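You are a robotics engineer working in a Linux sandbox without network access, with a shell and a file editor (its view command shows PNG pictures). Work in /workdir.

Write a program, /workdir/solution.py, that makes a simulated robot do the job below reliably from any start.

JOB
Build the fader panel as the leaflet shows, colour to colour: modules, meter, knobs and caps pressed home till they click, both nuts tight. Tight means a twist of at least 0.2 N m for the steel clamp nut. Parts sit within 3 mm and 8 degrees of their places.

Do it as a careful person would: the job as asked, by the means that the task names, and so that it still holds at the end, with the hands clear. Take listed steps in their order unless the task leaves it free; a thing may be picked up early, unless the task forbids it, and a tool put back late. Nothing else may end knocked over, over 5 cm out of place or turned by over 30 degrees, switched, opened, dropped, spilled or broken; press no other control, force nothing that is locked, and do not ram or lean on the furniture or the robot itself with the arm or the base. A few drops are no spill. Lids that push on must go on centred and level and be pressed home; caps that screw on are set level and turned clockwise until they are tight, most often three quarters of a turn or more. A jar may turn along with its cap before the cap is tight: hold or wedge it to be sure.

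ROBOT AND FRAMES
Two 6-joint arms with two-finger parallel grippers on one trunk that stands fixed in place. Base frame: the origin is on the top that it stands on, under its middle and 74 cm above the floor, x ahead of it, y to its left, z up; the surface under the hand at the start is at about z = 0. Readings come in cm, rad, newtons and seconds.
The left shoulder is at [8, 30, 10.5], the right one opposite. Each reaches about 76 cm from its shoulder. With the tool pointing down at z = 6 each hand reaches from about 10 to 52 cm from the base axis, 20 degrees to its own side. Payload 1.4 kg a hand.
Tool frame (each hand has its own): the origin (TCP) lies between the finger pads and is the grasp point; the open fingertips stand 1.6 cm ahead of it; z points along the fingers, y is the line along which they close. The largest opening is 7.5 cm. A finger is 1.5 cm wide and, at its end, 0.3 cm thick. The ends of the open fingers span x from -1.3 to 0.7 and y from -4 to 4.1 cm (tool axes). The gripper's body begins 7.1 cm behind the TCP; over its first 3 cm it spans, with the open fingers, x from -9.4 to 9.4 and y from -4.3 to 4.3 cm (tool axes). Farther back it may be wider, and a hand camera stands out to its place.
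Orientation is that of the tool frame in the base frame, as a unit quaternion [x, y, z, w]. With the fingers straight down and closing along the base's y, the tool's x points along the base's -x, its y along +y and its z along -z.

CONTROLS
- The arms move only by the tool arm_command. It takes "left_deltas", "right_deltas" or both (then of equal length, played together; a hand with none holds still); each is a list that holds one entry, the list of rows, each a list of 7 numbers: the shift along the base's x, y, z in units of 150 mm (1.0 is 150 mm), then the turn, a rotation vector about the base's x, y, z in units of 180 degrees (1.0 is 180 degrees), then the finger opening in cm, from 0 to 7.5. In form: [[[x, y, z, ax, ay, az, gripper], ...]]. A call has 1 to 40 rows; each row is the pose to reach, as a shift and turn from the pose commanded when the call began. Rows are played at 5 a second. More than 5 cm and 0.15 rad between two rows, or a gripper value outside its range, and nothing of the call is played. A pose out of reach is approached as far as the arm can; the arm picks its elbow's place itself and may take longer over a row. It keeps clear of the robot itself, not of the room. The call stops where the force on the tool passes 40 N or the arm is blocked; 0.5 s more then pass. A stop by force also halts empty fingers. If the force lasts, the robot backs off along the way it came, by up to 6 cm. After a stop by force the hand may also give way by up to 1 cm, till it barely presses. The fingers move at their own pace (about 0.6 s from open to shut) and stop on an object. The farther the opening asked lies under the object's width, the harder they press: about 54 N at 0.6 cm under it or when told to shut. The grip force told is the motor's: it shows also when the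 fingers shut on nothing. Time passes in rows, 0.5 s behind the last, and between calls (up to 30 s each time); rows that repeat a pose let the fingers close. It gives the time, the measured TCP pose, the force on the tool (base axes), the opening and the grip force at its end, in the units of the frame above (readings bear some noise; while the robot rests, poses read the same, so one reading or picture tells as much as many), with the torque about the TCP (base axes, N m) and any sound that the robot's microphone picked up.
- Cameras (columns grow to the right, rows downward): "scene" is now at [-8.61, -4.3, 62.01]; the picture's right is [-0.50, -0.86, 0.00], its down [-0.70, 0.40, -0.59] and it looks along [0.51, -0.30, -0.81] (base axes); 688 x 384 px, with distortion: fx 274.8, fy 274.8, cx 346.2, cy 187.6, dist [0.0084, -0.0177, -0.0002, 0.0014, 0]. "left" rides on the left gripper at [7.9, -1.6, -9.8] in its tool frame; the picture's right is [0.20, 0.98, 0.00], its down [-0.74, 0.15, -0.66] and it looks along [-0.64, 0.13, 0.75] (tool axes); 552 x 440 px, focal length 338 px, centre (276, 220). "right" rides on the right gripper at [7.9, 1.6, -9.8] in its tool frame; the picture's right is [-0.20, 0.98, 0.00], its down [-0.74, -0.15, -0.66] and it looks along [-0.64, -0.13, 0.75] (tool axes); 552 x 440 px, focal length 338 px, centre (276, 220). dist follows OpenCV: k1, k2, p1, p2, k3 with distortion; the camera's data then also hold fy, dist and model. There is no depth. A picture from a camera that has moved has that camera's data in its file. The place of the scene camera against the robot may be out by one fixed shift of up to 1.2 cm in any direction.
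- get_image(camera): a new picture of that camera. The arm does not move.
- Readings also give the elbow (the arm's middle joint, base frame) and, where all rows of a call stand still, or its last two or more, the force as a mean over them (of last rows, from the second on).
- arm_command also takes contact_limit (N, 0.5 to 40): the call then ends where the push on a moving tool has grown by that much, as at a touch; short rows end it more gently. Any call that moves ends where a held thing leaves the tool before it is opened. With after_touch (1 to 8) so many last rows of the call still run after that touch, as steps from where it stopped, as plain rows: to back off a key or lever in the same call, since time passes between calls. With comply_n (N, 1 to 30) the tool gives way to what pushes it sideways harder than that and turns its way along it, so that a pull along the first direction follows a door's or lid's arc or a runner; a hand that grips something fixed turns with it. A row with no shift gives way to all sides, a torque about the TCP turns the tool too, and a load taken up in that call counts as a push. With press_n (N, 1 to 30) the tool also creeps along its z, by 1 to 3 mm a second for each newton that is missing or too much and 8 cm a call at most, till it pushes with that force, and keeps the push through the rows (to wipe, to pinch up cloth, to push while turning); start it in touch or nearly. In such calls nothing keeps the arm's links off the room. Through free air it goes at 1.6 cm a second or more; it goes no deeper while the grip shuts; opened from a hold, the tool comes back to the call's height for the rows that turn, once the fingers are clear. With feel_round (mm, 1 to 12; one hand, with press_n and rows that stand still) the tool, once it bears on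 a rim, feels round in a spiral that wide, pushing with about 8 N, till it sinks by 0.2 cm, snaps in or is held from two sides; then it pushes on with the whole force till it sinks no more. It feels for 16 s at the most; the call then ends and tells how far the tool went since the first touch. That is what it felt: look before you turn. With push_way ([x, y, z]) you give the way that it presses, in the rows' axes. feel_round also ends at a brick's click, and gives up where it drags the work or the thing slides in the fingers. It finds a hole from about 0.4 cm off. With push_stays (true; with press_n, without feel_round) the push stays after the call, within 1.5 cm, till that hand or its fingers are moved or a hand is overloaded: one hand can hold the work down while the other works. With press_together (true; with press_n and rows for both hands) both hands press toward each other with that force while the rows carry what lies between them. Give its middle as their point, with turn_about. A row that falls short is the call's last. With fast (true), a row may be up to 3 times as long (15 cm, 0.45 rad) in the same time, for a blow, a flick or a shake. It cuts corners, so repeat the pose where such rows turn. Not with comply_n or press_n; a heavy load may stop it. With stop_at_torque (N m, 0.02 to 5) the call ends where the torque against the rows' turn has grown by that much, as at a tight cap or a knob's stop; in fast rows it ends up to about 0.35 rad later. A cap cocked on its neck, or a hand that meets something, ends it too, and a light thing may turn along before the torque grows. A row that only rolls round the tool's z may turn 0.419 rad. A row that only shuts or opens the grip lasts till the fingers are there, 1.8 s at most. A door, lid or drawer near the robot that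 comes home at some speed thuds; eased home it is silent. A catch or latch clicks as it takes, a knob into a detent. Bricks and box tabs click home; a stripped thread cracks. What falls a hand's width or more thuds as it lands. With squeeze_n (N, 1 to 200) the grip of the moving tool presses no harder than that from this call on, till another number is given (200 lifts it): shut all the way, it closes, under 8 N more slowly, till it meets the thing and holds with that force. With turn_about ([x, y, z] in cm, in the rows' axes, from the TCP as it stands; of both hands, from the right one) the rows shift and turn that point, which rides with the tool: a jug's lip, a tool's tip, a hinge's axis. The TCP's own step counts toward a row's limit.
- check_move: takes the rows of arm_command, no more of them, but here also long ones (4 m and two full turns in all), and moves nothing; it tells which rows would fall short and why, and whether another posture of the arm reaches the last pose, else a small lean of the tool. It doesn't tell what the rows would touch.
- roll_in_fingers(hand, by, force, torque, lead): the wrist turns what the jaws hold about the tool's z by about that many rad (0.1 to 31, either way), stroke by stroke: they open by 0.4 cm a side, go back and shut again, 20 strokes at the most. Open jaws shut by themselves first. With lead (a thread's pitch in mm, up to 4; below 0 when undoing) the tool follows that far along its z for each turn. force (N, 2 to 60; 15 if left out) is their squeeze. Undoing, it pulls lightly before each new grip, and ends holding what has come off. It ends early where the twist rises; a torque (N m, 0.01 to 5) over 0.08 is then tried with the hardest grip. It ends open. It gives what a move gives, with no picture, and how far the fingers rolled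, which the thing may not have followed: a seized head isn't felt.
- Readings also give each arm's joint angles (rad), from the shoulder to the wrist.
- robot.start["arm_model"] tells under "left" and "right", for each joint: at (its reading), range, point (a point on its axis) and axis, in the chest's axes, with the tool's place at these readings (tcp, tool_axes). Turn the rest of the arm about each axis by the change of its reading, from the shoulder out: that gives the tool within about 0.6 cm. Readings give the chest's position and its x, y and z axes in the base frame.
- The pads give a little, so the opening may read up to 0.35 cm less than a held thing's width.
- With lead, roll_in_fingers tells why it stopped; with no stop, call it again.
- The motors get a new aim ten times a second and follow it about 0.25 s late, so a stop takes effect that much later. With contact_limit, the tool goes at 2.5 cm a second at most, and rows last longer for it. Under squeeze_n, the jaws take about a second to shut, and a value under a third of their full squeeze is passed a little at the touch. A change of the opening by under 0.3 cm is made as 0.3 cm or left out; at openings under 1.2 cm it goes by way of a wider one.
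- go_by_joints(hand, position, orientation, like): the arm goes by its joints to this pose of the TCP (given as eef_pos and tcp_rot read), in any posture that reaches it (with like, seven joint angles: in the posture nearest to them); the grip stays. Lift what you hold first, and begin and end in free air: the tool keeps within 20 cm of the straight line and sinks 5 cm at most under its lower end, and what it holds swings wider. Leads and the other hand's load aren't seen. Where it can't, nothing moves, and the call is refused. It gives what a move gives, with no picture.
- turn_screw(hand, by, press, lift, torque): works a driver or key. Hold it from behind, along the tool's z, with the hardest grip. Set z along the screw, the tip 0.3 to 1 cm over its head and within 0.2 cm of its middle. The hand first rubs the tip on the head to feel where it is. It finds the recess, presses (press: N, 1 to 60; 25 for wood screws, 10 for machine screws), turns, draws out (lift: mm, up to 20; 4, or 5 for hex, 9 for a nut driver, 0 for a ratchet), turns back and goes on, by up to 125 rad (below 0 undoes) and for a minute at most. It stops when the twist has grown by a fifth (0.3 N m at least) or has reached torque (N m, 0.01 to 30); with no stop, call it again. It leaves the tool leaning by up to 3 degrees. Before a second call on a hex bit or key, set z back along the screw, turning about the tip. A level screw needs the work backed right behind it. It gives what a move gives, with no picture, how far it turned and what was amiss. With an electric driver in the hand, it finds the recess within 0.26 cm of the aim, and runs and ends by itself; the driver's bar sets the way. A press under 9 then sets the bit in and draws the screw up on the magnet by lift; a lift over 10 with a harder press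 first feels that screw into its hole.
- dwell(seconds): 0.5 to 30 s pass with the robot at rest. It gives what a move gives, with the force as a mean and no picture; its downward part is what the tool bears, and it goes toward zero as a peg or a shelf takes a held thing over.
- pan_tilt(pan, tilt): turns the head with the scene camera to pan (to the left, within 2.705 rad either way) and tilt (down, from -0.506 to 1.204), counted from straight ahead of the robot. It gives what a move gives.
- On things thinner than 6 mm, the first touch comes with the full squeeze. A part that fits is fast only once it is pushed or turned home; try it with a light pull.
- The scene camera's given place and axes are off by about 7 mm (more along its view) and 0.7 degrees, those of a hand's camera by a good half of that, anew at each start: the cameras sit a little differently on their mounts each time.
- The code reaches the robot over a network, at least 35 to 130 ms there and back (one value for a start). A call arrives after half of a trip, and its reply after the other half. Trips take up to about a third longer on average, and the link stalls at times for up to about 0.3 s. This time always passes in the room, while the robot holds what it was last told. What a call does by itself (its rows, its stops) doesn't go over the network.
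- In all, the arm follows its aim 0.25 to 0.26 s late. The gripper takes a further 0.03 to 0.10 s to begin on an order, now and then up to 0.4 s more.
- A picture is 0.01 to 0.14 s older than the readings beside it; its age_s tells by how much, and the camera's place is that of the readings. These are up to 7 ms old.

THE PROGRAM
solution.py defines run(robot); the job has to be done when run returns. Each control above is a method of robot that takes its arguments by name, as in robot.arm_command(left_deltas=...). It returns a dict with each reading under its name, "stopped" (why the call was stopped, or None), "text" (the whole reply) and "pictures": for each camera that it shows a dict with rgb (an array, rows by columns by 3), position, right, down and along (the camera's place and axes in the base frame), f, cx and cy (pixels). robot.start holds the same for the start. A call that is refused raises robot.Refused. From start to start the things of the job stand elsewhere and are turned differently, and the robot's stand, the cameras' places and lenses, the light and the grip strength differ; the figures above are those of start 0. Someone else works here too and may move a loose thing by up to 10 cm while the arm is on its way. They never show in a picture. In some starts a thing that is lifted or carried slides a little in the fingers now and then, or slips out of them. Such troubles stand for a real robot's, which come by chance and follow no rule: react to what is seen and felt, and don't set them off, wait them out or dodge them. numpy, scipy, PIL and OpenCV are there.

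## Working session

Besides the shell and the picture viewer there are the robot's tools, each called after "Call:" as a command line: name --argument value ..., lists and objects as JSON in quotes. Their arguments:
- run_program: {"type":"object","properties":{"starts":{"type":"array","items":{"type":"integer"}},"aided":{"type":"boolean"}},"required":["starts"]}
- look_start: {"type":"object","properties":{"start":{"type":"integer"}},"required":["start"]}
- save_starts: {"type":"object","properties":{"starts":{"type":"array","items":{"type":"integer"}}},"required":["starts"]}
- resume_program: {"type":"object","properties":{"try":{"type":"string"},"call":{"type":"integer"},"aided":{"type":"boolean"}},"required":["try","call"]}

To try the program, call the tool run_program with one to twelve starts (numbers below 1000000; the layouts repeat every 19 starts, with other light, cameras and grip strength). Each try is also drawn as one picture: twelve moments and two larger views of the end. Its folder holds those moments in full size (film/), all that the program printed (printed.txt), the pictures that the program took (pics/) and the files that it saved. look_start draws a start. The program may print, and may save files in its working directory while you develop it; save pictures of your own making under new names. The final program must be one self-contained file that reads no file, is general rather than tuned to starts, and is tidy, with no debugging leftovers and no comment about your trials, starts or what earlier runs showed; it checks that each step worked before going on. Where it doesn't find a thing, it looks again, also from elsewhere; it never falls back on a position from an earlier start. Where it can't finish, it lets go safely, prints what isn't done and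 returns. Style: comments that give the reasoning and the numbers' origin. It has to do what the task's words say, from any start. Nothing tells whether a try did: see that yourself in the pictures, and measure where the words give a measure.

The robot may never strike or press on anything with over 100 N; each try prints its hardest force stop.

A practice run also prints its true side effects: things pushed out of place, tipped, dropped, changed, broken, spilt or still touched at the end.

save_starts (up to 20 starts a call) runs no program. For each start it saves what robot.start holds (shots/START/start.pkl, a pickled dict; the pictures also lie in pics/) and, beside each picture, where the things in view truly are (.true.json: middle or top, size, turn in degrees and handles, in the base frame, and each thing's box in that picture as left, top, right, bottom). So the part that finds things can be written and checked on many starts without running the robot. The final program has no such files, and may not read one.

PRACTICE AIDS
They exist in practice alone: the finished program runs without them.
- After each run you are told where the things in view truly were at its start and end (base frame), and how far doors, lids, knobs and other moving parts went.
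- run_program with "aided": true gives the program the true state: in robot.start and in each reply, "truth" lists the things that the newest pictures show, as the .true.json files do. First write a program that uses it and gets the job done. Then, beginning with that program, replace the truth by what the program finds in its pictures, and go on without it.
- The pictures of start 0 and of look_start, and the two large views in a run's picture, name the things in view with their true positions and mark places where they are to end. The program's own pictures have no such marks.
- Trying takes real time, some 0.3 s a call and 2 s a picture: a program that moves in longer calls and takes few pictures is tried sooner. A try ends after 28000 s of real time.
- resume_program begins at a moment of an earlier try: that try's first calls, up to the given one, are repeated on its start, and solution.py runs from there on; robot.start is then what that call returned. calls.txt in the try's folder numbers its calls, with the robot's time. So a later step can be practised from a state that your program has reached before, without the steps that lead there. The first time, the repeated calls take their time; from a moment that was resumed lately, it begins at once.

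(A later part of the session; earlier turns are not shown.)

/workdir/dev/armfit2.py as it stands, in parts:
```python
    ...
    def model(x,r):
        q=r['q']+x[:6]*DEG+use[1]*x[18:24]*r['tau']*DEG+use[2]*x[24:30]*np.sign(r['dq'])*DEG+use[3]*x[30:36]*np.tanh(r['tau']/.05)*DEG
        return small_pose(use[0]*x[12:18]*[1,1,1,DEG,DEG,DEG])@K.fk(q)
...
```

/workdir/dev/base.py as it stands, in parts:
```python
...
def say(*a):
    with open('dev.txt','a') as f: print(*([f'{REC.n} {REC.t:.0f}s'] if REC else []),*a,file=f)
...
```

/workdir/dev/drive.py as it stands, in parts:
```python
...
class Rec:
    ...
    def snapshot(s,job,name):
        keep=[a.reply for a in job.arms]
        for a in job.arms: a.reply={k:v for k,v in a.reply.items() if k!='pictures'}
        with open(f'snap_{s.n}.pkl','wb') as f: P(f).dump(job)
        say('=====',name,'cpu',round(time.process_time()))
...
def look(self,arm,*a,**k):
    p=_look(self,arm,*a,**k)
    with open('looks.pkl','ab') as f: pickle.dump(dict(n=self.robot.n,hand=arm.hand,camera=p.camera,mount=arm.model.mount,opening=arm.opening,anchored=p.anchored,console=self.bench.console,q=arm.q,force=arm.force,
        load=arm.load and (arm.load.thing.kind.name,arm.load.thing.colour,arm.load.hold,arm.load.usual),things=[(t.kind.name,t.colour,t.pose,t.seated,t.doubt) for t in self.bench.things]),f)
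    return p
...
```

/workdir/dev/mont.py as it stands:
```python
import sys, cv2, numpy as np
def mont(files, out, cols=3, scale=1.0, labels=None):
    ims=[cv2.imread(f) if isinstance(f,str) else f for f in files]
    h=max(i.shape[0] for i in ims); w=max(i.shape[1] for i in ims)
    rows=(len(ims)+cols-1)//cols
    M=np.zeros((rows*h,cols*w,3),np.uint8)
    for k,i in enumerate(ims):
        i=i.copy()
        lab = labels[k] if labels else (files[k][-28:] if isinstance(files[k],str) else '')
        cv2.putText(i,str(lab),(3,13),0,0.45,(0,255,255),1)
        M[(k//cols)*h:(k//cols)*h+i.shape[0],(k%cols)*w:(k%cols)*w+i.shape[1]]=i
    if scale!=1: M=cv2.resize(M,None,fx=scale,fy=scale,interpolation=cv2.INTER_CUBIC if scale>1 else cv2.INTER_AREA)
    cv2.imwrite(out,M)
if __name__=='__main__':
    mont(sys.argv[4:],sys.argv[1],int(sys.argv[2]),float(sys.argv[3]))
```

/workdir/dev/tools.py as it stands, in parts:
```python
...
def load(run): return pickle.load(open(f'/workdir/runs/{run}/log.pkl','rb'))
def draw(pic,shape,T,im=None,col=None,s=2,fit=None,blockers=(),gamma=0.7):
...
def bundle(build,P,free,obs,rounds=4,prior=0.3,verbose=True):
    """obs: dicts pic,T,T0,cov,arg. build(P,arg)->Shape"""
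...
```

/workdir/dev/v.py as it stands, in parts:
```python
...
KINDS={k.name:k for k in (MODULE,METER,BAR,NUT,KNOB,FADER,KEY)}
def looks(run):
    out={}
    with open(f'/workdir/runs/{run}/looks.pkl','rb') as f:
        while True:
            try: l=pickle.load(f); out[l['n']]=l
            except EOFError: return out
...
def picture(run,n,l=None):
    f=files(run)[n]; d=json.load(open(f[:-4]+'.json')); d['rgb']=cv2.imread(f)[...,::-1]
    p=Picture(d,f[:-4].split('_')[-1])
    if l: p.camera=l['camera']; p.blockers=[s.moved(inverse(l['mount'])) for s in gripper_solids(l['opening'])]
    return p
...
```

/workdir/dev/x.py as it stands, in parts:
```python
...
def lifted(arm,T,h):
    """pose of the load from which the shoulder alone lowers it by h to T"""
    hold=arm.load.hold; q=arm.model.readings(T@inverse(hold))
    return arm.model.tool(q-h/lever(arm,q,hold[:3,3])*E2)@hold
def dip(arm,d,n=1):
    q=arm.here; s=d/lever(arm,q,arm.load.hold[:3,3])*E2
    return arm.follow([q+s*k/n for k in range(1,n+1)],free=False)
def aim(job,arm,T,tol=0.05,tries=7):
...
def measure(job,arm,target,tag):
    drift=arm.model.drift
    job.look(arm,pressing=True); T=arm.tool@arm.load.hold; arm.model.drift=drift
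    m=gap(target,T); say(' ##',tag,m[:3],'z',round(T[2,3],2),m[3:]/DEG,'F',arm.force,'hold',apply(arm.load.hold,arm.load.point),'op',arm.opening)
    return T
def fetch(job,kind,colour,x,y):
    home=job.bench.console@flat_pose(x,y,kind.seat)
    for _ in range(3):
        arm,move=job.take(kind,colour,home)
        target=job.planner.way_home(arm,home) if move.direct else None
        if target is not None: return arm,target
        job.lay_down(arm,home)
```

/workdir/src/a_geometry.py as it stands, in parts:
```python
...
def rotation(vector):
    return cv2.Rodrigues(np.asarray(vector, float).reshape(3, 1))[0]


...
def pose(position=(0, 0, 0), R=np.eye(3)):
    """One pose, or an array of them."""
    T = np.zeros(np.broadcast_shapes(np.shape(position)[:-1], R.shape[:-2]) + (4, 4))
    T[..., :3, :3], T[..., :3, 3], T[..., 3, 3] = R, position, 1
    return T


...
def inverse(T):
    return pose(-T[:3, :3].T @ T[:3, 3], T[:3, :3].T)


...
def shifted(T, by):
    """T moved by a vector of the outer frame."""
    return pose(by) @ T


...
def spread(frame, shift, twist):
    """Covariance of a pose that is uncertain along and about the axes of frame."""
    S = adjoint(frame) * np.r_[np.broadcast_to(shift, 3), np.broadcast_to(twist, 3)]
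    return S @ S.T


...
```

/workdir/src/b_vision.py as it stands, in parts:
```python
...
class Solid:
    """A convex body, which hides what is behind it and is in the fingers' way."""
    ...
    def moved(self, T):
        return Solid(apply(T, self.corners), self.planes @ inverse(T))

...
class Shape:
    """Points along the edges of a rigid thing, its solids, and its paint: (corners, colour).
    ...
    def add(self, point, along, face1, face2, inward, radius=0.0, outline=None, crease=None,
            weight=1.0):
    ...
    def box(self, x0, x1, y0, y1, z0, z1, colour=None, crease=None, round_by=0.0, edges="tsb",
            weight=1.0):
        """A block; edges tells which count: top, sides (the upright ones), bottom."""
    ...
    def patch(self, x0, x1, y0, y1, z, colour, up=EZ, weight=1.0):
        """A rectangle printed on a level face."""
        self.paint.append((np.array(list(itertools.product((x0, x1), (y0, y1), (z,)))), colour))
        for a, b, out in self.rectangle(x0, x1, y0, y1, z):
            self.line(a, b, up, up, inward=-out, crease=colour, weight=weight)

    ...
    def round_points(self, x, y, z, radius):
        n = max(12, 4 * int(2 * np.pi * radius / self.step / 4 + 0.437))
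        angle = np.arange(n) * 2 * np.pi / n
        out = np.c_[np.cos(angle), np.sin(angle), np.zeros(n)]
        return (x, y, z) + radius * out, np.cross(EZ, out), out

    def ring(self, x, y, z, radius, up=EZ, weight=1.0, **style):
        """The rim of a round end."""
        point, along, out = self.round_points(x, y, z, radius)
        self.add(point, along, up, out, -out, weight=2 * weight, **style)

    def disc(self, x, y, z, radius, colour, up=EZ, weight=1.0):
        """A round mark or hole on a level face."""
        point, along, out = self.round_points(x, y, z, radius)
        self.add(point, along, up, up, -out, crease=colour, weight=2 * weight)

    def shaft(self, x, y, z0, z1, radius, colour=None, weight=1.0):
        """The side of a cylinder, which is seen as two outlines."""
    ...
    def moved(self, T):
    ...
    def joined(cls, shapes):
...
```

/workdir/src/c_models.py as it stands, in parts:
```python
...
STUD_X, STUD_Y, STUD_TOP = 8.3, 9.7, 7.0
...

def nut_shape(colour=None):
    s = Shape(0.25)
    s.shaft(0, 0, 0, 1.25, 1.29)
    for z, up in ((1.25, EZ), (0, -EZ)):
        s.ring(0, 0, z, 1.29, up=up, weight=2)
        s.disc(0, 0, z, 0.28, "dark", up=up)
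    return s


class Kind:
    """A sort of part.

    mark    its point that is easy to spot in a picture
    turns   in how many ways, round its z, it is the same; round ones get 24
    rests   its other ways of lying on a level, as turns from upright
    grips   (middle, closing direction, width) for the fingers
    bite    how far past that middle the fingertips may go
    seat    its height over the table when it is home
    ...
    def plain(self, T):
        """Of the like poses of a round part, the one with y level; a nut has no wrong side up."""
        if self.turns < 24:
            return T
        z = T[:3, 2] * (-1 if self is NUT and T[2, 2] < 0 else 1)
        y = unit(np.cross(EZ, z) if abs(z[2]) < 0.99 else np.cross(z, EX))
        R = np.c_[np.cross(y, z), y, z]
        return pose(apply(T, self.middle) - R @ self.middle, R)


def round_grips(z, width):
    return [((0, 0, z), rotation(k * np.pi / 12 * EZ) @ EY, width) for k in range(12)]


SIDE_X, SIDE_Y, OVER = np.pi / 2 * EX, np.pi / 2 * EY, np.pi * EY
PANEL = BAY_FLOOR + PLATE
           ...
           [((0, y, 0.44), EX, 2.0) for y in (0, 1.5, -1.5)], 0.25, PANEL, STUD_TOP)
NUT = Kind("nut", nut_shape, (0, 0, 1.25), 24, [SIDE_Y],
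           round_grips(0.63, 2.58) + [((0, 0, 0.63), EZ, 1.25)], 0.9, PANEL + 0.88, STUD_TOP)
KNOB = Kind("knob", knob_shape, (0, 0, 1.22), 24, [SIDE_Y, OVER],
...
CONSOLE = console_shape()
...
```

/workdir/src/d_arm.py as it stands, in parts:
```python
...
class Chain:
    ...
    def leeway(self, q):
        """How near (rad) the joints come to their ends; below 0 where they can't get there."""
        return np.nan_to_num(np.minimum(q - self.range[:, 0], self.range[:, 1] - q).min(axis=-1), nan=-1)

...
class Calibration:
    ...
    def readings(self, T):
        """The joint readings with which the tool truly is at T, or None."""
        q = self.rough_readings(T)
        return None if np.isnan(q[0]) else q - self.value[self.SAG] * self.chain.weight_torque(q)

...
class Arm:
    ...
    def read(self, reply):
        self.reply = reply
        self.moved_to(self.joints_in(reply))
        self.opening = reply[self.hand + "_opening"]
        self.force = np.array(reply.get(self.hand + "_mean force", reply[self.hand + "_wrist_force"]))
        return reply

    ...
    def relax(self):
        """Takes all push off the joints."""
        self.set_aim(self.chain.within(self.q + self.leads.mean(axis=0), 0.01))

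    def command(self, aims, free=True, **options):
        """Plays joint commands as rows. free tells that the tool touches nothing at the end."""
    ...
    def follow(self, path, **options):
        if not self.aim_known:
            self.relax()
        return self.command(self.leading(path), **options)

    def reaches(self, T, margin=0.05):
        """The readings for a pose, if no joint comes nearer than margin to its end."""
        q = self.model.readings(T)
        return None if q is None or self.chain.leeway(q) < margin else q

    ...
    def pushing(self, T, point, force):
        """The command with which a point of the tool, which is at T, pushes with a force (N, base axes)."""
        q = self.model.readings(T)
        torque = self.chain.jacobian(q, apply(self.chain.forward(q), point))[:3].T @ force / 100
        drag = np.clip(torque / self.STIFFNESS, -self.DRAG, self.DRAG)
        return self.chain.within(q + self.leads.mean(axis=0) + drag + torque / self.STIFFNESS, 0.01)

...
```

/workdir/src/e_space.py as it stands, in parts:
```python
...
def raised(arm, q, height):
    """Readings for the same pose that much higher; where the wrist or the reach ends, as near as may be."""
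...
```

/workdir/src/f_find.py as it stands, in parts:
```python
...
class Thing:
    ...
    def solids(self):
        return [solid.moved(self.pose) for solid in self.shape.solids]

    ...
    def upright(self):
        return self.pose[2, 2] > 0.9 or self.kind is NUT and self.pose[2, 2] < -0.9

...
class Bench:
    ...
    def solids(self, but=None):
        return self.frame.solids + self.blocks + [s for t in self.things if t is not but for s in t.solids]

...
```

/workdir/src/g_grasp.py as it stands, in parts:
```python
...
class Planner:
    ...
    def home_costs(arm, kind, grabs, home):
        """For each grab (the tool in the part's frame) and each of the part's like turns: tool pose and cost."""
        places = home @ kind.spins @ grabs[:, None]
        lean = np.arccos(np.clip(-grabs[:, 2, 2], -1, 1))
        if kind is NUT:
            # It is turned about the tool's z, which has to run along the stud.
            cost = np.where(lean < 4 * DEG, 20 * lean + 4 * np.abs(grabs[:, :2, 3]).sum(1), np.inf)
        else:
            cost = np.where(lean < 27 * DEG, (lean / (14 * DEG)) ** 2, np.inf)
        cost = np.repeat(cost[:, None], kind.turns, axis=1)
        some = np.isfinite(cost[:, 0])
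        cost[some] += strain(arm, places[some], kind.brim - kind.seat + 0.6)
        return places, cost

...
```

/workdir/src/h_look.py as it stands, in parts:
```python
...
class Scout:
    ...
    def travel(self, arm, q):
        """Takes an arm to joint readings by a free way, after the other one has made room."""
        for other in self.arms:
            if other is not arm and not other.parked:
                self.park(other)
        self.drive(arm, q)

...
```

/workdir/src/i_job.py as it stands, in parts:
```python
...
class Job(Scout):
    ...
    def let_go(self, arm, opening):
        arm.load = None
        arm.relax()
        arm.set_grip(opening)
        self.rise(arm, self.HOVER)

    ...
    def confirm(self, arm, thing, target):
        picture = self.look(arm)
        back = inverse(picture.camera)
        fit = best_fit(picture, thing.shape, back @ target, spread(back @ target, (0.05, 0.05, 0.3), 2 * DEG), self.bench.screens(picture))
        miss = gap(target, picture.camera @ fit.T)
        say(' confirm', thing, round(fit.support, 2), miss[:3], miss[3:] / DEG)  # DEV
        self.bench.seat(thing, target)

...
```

View /workdir/view/a.png

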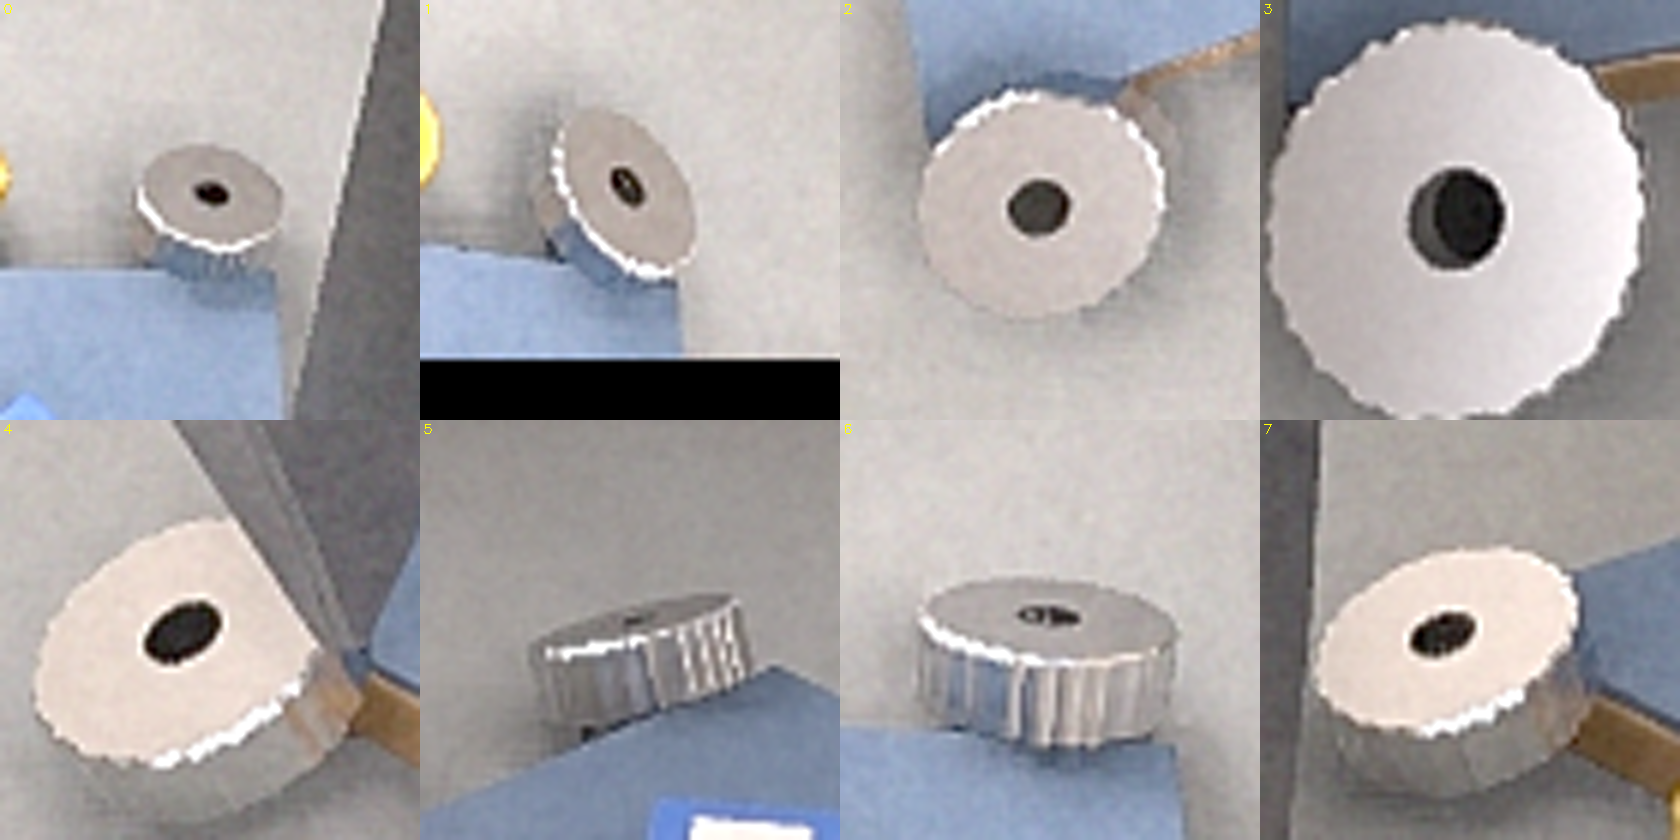

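```bash
cd /workdir; python3 - <<'EOF'
s=open('src/c_models.py').read()
a=s.index('def nut_shape'); b=s.index('class Kind')
s=s[:a]+'''def nut_shape(colour=None):
    """A knurled head on a collar. Its faces mirror the room, but the chamfer is lighter than both."""
    s = Shape(0.22)
    s.shaft(0, 0, 0.36, 1.146, 1.27, weight=0.5)
    s.shaft(0, 0, 0, 0.36, 0.75, weight=0.3)
    s.solids.append(Solid(s.solids[0].corners * (0.95, 0.95, 1) + 0.154 * EZ))
    s.ring(0, 0, 1.3, 1.22, weight=2, crease="dark")
    point, along, out = s.round_points(0, 0, 1.146, 1.255)
    s.add(point, along, out, out, -EZ, crease="dark", weight=2)
    s.ring(0, 0, 0.36, 1.255, up=-EZ, weight=0.5)
    s.ring(0, 0, 0, 0.75, up=-EZ, weight=0.5)
    s.disc(0, 0, 1.3, 0.318, None)
    s.disc(0, 0, 0, 0.318, None, up=-EZ)
    return s


'''+s[b:]
s=s.replace('''NUT = Kind("nut", nut_shape, (0, 0, 1.25), 24, [SIDE_Y],
           round_grips(0.63, 2.58) + [((0, 0, 0.63), EZ, 1.25)], 0.9, PANEL + 0.88, STUD_TOP)''','''NUT = Kind("nut", nut_shape, (0, 0, 1.3), 24, [SIDE_Y],
           round_grips(0.8, 2.52) + [((0, 0, 0.65), EZ, 1.3)], 0.9, PANEL + 0.88, STUD_TOP)''')
s=s.replace('''        """Of the like poses of a round part, the one with y level; a nut has no wrong side up."""''','''        """Of the like poses of a round part, the one with y level."""''')
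s=s.replace("z = T[:3, 2] * (-1 if self is NUT and T[2, 2] < 0 else 1)","z = T[:3, 2]")
open('src/c_models.py','w').write(s)
s=open('src/f_find.py').read()
s=s.replace("return self.pose[2, 2] > 0.9 or self.kind is NUT and self.pose[2, 2] < -0.9","return self.pose[2, 2] > 0.9")
open('src/f_find.py','w').write(s)
s=open('src/g_grasp.py').read()
s=s.replace('''        if kind is NUT:
            tilt = np.minimum(tilt, np.pi - tilt)
''','')
open('src/g_grasp.py','w').write(s)
EOF
cat > dev/x2.py <<'EOF'
from x import *
def truth(job):
    return [(t['centre'],t['yaw'],t['tilt']) for k,t in job.robot.truth.items() if 'nut' in k]
def experiment(job):
    arm,target=fetch(job,NUT,None,STUD_X,STUD_Y); load=arm.load
    # most anticlockwise posture
    at=shifted(target,(7.0-target[2,3])*EZ)
    def spun(T,a): return pose(T[:3,3],rotation(a*EZ)@T[:3,:3])
    ok=[a for a in np.arange(-4,4,.1) if arm.reaches(spun(at,a)@inverse(load.hold),0.08) is not None]
    say('reach',np.round(ok,1))
    a0=max(a for a in ok if a<2.6); at=spun(at,a0); target=spun(target,a0)
    job.travel(arm, raised(arm, arm.model.readings(at @ inverse(load.hold)), 1.2))
    aim(job,arm,lifted(arm,at,0.3))
    for k in range(3):
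        dip(arm,0.45,1); T=measure(job,arm,target,'dipped'); say(truth(job),arm.q)
    job.robot.snapshot(job,'nut on')
    T0=T
    for k in range(6):
        path=[arm.model.readings(shifted(spun(pose(np.r_[at[:2,3],T[2,3]],at[:3,:3]),-(k*.5+j*.1)),-0.3*EZ)@inverse(load.hold)) for j in range(1,6)]
        if any(q is None or arm.chain.leeway(q)<.03 for q in path): break
        r=arm.follow(path,free=False); T=measure(job,arm,target,f'turned {k}'); say(truth(job),r['right_wrist_torque'],arm.q)
    job.robot.snapshot(job,'nut turned')
    arm.command([arm.pushing(shifted(arm.tool,0*EZ),load.hold[:3,3],4*EZ)],free=False); measure(job,arm,target,'pulled')
    arm.relax(); measure(job,arm,target,'relaxed')
    job.let_go(arm,3.6); job.confirm(arm,load.thing,shifted(target,(T[2,3]-target[2,3])*EZ))
EOF
echo "015_start6 252 x2" > dev/resume.txt
```

```text
(no output)
```

Call:
resume_program --try "015_start6" --call 252 --aided true

```text
start 6: the program ran to its end; ended at 303 s after 40 calls; force stops 0; side effects: none; picture: runs/018_start6/film.png
truly, at the start (base frame, cm): module clamp bar middle [46.5, -13.5, 2.3], turned -90.0 degrees; red channel module middle [29.5, -36.5, 3.1], turned -90.0 degrees; red fader cap middle [11.4, 4.1, 0.7], turned -107.0 degrees; red square keycap middle [43.5, 3.5, 1.6], turned -90.0 degrees; yellow channel module middle [29.5, -44.5, 3.1], turned -90.0 degrees; yellow gain knob middle [49.2, 22.3, 1.9], turned -147.0 degrees; yellow fader cap middle [42.5, -39.1, 1.7], turned -45.0 degrees; blue channel module middle [29.5, 11.5, 3.1], turned -90.0 degrees; blue gain knob middle [16.8, -50.7, 0.8], turned 92.0 degrees; blue square keycap middle [30.7, 27.5, 0.6], turned 167.0 degrees; green channel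 module middle [29.5, 3.5, 3.1], turned -90.0 degrees; green gain knob middle [36.9, 24.5, 0.9], turned 93.0 degrees; green fader cap middle [46.1, -52.5, 1.7], turned 33.0 degrees; green square keycap middle [11.4, 16.3, 0.6], turned 30.0 degrees; needle meter middle [45.7, -30.5, 2.8], turned -90.0 degrees; steel clamp nut middle [37.5, 33.8, 0.7], turned 110.0 degrees
truly, at the end (base frame, cm): module clamp bar middle [38.3, -13.4, 5.2], turned 90.0 degrees; red channel module middle [30.0, -7.2, 4.1], turned -90.0 degrees; red gain knob middle [28.5, -52.5, 1.9], turned -90.0 degrees; red fader cap middle [11.4, 4.1, 0.7], turned -107.0 degrees; red square keycap middle [43.5, 3.5, 1.6], turned -90.0 degrees; yellow channel module middle [30.0, -11.4, 4.1], turned -90.0 degrees; yellow gain knob middle [49.2, 22.3, 1.9], turned -147.0 degrees; yellow fader cap middle [42.5, -39.1, 1.7], turned -45.0 degrees; yellow square keycap middle [38.5, -54.1, 1.6], turned -124.0 degrees; blue channel module middle [30.0, -15.6, 4.1], turned -90.0 degrees; blue gain knob middle [16.8, -50.7, 0.8], turned 92.0 degrees; blue fader cap middle [33.2, -51.8, 1.7], turned -118.0 degrees; blue square keycap middle [30.7, 27.5, 0.6], turned 167.0 degrees; green channel module middle [30.0, -19.8, 4.1], turned -90.0 degrees; green gain knob middle [36.9, 24.5, 0.9], turned 93.0 degrees; green square keycap middle [11.4, 16.3, 0.6], turned 30.0 degrees
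```

```bash
cd /workdir; cut -c1-230 runs/018_start6/dev.txt; ns=$(grep "##" runs/018_start6/dev.txt | awk '{printf "%s,",$1}'); last=$(tail -1 runs/018_start6/dev.txt | awk '{print $1}'); python3 dev/v.py 018_start6 $ns$last 70 2.5 5
```

```text
252 0s  plan nut [ 47.55 -45.31   1.65] 1 0.25 True ('right', True, 0.4, 0, 4.12)
254 272s    look right free 0.99 14
254 272s  plan nut [ 47.31 -44.99   1.65] 0 0.3 True ('right', True, 0.1, 0, 4.12)
258 276s  at pick [ 0.21 -0.02  0.37] [-3.1  0.5 -1.1]
259 277s  gripped 2.46 2.52
261 278s    look right free 0.99 26 load 0.91 [ 0.16 -0.01  1.28] [-0.31 -0.71 -0.01]
261 278s reach [-3.8 -3.7 -3.6 -3.5 -3.4 -3.3 -3.2 -3.1 -3.  -0.8 -0.7 -0.6 -0.5 -0.4 -0.3 -0.2 -0.1  0.   0.1  0.2  0.3  2.5  2.6  2.7  2.8  2.9  3.   3.1  3.2  3.3]
263 284s    look right 0.8 854 4.8 [-0.11 -0.17 -0.14] [-0.25  0.42 -0.17] load 0.92 [ 0.18 -0.    1.27] [-0.37  0.17 -0.  ]
263 284s   aim [-0.41 -0.05  0.82] [0.2  1.32 0.08]
268 288s    look right 0.79 793 2.4 [ 0.07 -0.04 -0.08] [-0.03  0.01 -0.03] load 0.9 [ 0.15 -0.01  1.29] [-0.26  0.12 -0.01]
268 288s   aim [ 0.14  0.06 -0.03] [ 0.15 -0.31  0.96]
273 291s    look right 0.78 779 2.2 [-0.05 -0.07 -0.07] [-0.11  0.19 -0.06] load 0.9 [ 0.16 -0.01  1.29] [-0.38  0.06 -0.01]
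273 291s   aim [-0.11 -0.04 -0.  ] [ 0.07  0.56 -1.02]
278 294s    look right 0.8 792 1.9 [ 0.02 -0.02 -0.06] [-0.05  0.05  0.08] load 0.92 [ 0.16 -0.01  1.29] [-0.32  0.15 -0.01]
278 294s   aim [-0.03 -0.    0.  ] [ 0.29  0.39 -0.08]
280 295s    look right 0.8 726 0.5 [ 0.1  -0.02 -0.03] [ 0.32  0.22 -0.06] load 0.91 [ 0.16 -0.    1.29] [-0.29  0.11 -0.  ]
280 295s  ## dipped [0.12 0.07 1.56] z 7.07 [ 0.74  0.37 -0.16] F [ 1.  -0.1  1. ] hold [ 0.16 -0.    1.29] op 2.46
280 295s [([37.5, 33.8, 0.7], 110.0, 0)] [0.57 0.51 1.3  1.34 1.53 1.94]
282 296s    look right 0.79 714 0.3 [ 0.08 -0.01  0.01] [ 0.22 -0.02 -0.04] load 0.89 [ 0.16 -0.01  1.29] [-0.23 -0.28 -0.01]
282 296s  ## dipped [0.1  0.06 1.36] z 6.87 [ 0.06  0.41 -0.13] F [-3.8 -1.6  0.6] hold [ 0.16 -0.01  1.29] op 2.46
282 296s [([37.5, 33.8, 0.7], 110.0, 0)] [0.57 0.52 1.3  1.34 1.53 1.94]
284 297s    look right 0.8 747 0.3 [ 0.04 -0.01 -0.05] [0.15 0.02 0.09] load 0.9 [ 0.16 -0.    1.29] [-0.21 -0.3  -0.  ]
284 297s  ## dipped [0.05 0.05 1.3 ] z 6.81 [-0.02  0.48 -0.01] F [-3.2 -1.8  2.2] hold [ 0.16 -0.    1.29] op 2.46
284 297s [([37.5, 33.8, 0.7], 110.0, 0)] [0.57 0.52 1.3  1.34 1.53 1.94]
284 297s ===== nut on cpu 2
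284 297s ===== nut turned cpu 2
286 298s    look right 0.83 716 1.4 [ 0.02 -0.17 -0.4 ] [-0.19  0.67 -0.04] load 0.93 [ 0.15 -0.01  1.3 ] [-0.16 -0.37 -0.01]
286 298s  ## pulled [0.13 0.47 1.7 ] z 7.21 [ 1.38  0.8  -0.14] F [ 0.5 -0.8 -1.7] hold [ 0.15 -0.01  1.3 ] op 2.46
288 299s    look right 0.85 727 0.7 [ 0.05 -0.05 -0.16] [0.24 0.39 0.02] load 0.92 [ 0.14 -0.01  1.3 ] [-0.2  -0.41 -0.01]
288 299s  ## relaxed [0.18 0.68 2.08] z 7.59 [ 2.04  0.38 -0.07] F [-0.4  0.3 -0.1] hold [ 0.14 -0.01  1.3 ] op 2.46
292 303s    look right 0.82 905 2.1 [ 0.    0.01 -0.05] [-0.01  0.07  0.14]
292 303s  confirm nut 0.18 [ 0.01  0.   -0.04] [ 0.47 -0.28 -0.03]
```

View /workdir/view/a.png

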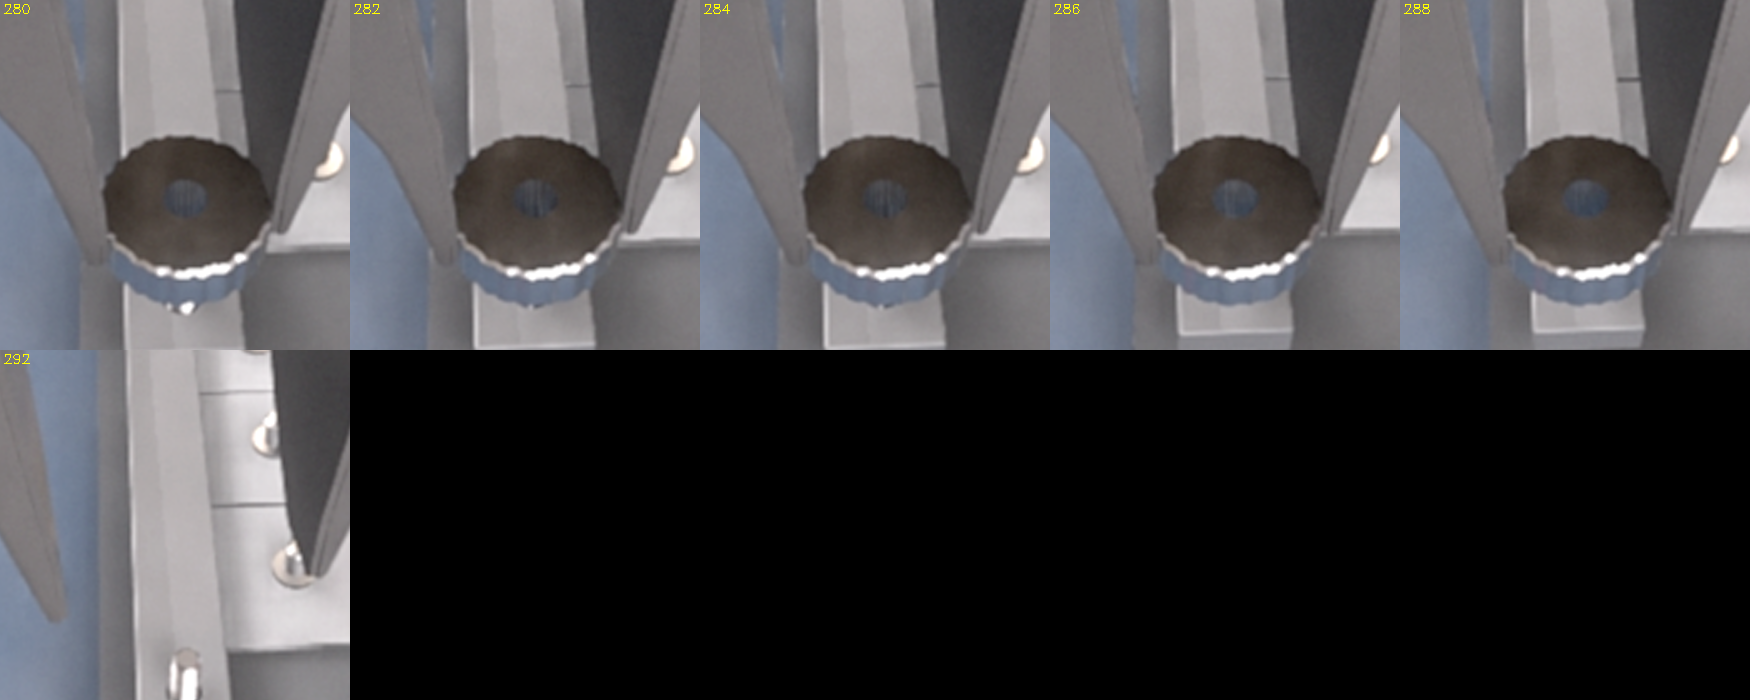

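```bash
cd /workdir; cat > dev/vb.py <<'EOF'
"""overlay of the built console: vb.py RUN n,n"""
from v import *
def built(l): return Shape.joined([CONSOLE]+[KINDS[k].shapes[c].moved(inverse(l['console'])@T) for k,c,T,seated,d in l['things'] if seated])
def prepared(run,n,l):
    p=picture(run,n,l)
    if l['load']: p.blockers+=[s.moved(inverse(l['mount'])@l['load'][2]) for s in KINDS[l['load'][0]].shapes[l['load'][1]].solids]
    return p
if __name__=='__main__':
    run=sys.argv[1]; L=looks(run); ims=[]; ns=[int(v) for v in sys.argv[2].split(',')]
    for n in ns:
        l=L[n]; p=prepared(run,n,l); ims.append(cv2.rotate(draw(p,built(l),inverse(p.camera)@l['console'],s=2),cv2.ROTATE_180))
    mont(ims,'/workdir/view/a.png',2,.9,ns)
EOF
python3 dev/vb.py 017_start6 273,387,488,583
```

```text
(no output)
```

View /workdir/view/a.png

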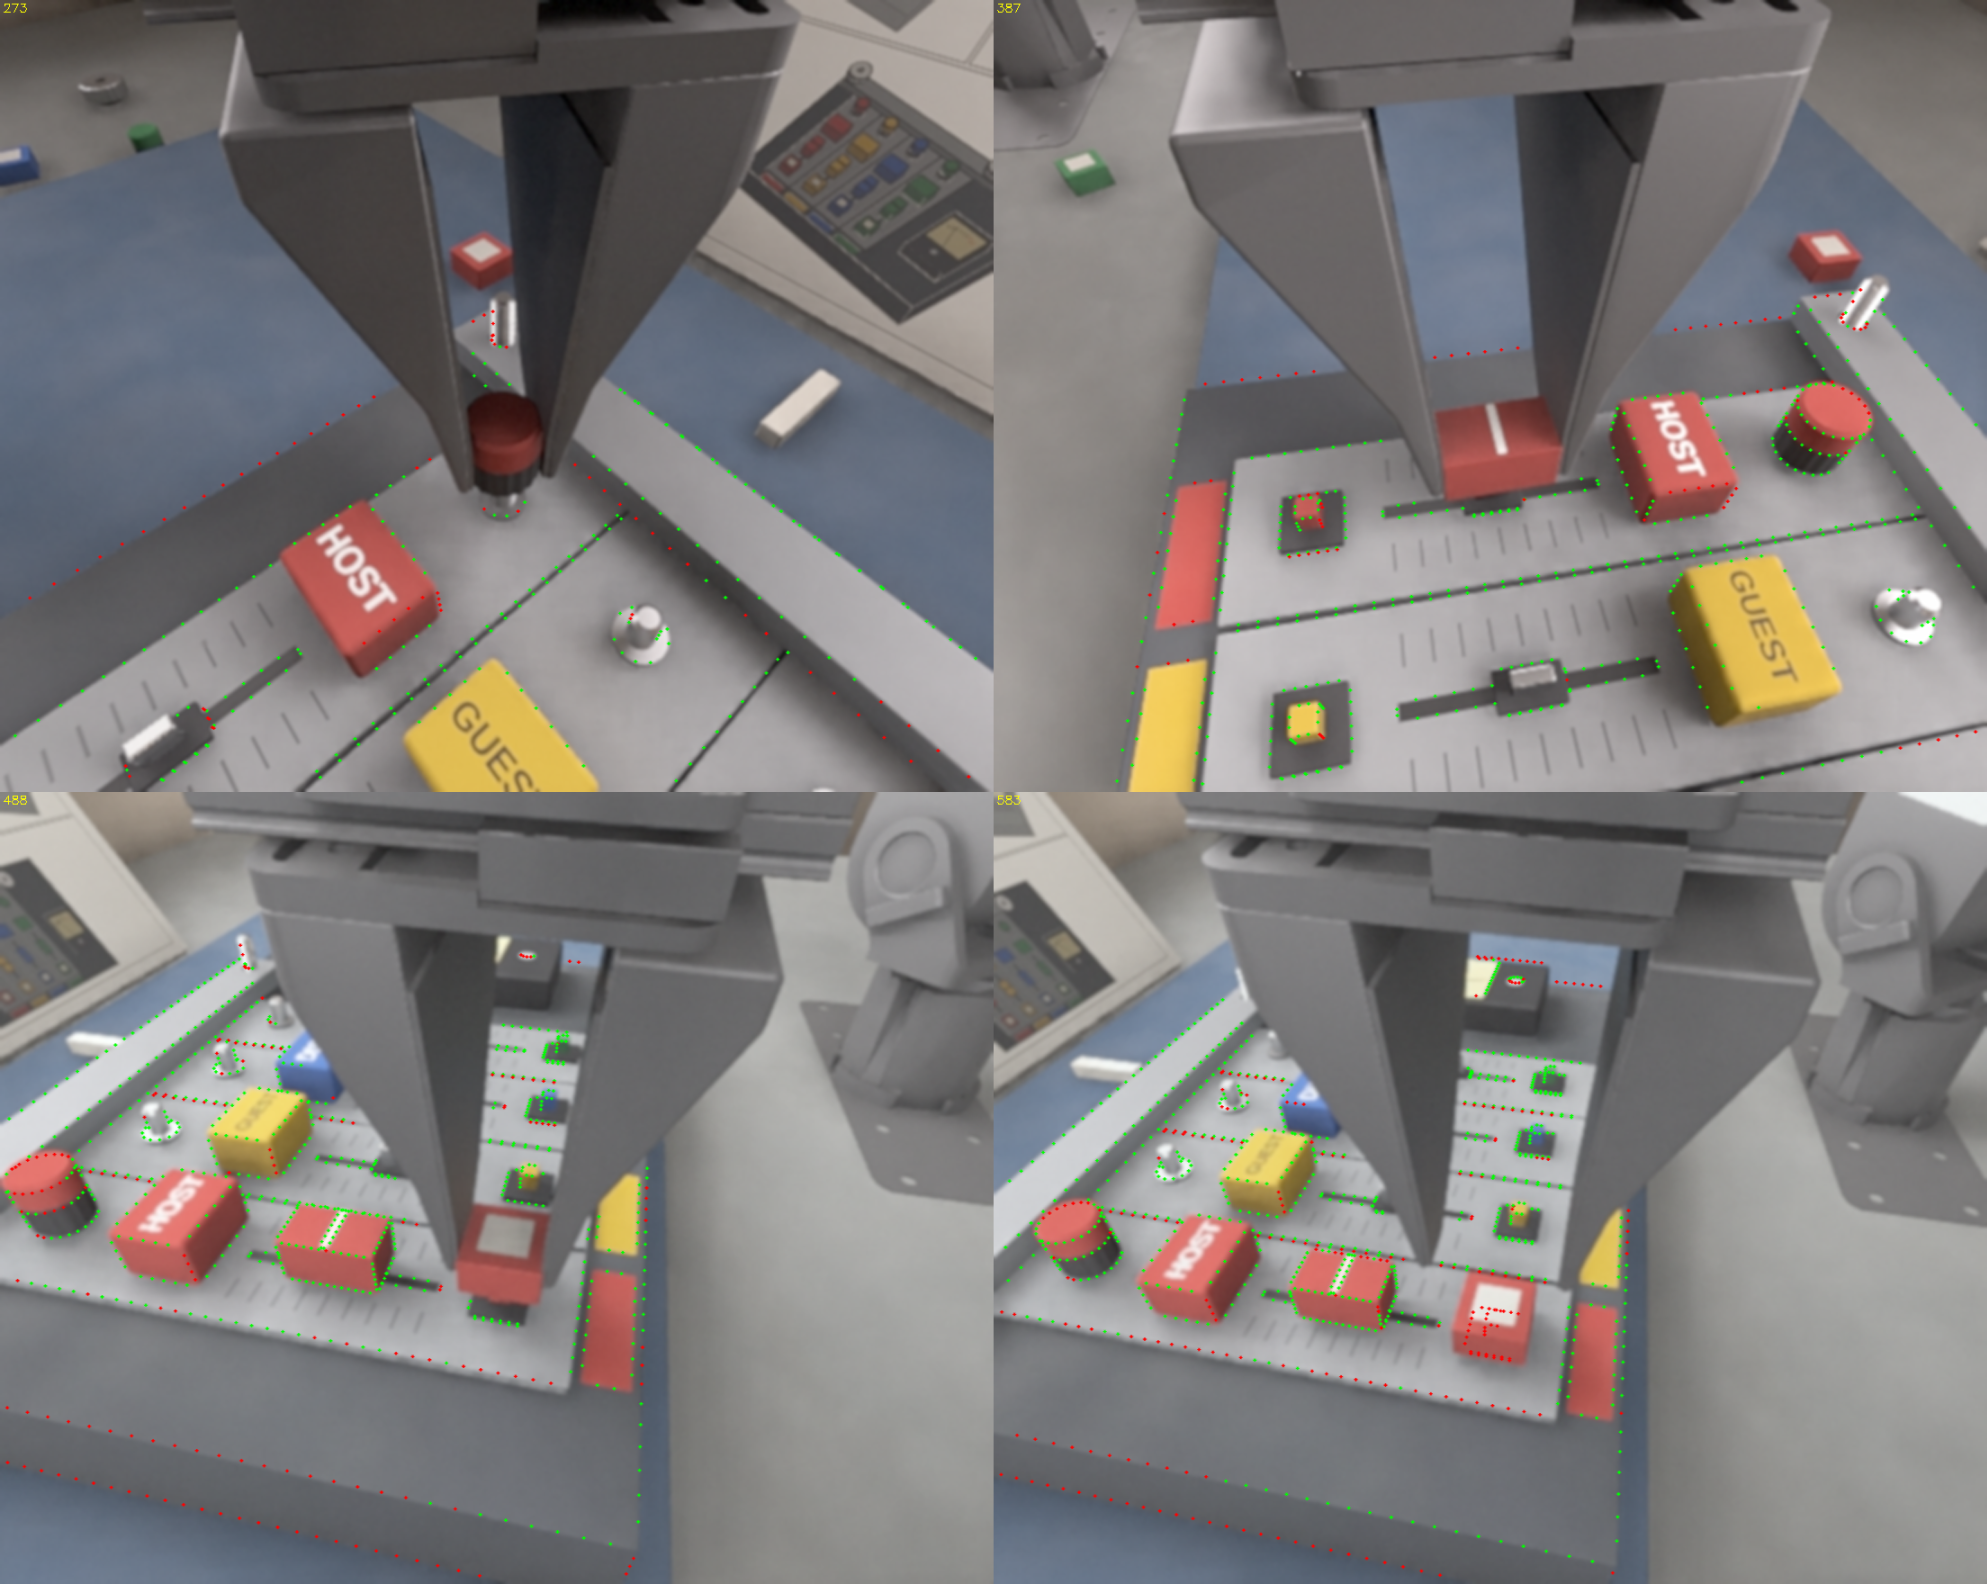

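```bash
cd /workdir/dev; cat > ba_b.py <<'EOF'
from vb import *
from tools import bundle
import c_models as M
def module(P,colour):
    s = Shape(0.4); PL=P['pl']
    s.box(-P['px'], P['px'], -P['py'], P['py'], PL - 0.25, PL, colour="light", edges="t")
    s.box(P['l0'], P['l1'], -P['ly'], P['ly'], PL, P['lz'], colour=colour)
    x = P['fx']
    s.patch(x - P['sl'], x + P['sl'], -P['sw'], P['sw'], PL, "dark")
    s.step = 0.25
    s.box(x - P['cl'], x + P['cl'], -P['cw'], P['cw'], PL, P['cz'], colour="dark", edges="tb")
    s.box(x - P['tl'], x + P['tl'], -P['tw'], P['tw'], P['cz'], P['tz'], edges='t', weight=.5)
    x = P['kx']
    s.box(x - P['kw'], x + P['kw'], -P['kw'], P['kw'], PL, P['kz'], colour="dark", edges="tb")
    s.box(x - P['mw'], x + P['mw'], -P['mw'], P['mw'], P['kz'], P['mz'], colour=colour, edges="ts")
    x = P['nx']
    s.ring(x, 0, P['wz'], P['wr'], weight=0.5)
    s.shaft(x, 0, P['wz'], P['nz'], 0.295, weight=0.3); s.ring(x,0,P['nz'],P['nr'],weight=.3)
    return s
def build(P,arg):
    parts=[CONSOLE]
    for k,c,x,y in arg:
        if k=='module': parts.append(module(P,c).moved(pose((0,y,2.0))))
        else: parts.append(KINDS[k].shapes[c].moved(pose((x+P.get(k+'x',0),y,P[k]))))
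    return Shape.joined(parts)
P={'pl':2.68,'px':8.6,'py':2.04,'l0':.65,'l1':2.56,'ly':1.27,'lz':4.11,'fx':-2.59,'sl':2.57,'sw':.16,'cl':.71,'cw':.41,'cz':2.75,'tl':.41,'tw':.14,'tz':3.65,'kx':-6.72,'kw':.72,'kz':2.77,'mw':.245,'mz':3.415,'nx':5.3,'wz':2.87,'wr':.55,'nz':3.7,'nr':.28,
   'meter':2.5,'meterx':0,'clamp bar':4.7,'clamp barx':0,'knob':4.9,'fader cap':4.9}
obs=[]
for run,lo,hi,step in (('015_start6',100,345,3),('017_start6',260,583,2),('018_start6',0,999,2)):
    L=looks(run); ns=[n for n in L if lo<=n<=hi and L[n]['anchored']][::step]
    for n in ns:
        l=L[n]; p=prepared(run,n,l); T0=inverse(p.camera)@l['console']
        arg=tuple((k,c,*np.round((inverse(l['console'])@T)[:2,3],2)) for k,c,T,seated,d in l['things'] if seated and k!='nut')
        obs.append(dict(pic=p,T0=T0,T=T0,cov=spread(np.eye(4),.15,.25*DEG),arg=arg))
print(len(obs))
P=bundle(build,P,list(P),obs,rounds=5,prior=.15)
ims=[cv2.rotate(draw(o['pic'],build(P,o['arg']),o['T'],s=2),cv2.ROTATE_180) for o in (obs[i] for i in (len(obs)//3,len(obs)//2,-20,-2))]
mont(ims,'/workdir/view/a.png',2,.9,[0,1,2,3])
EOF
time python3 ba_b.py
```

```text
72
0 used 72 support 0.787 med|off| 0.388 max step 0.09
1 used 72 support 0.806 med|off| 0.337 max step 0.027
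2 used 72 support 0.814 med|off| 0.327 max step 0.023
3 used 72 support 0.814 med|off| 0.32 max step 0.011
4 used 72 support 0.811 med|off| 0.315 max step 0.01
pl=2.737, px=8.576, py=2.033, l0=0.664, l1=2.567, ly=1.270, lz=4.165, fx=-2.568, sl=2.559, sw=0.160, cl=0.699, cw=0.403, cz=2.780, tl=0.374, tw=0.145, tz=3.621, kx=-6.708, kw=0.712, kz=2.782, mw=0.241, mz=3.481, nx=5.320, wz=2.926, wr=0.560, nz=3.818, nr=0.214, meter=2.520, meterx=0.048, clamp bar=4.750, clamp barx=0.046, knob=5.011, fader cap=4.918
real	0m43.055s
user	1m3.437s
sys	0m0.311s
```

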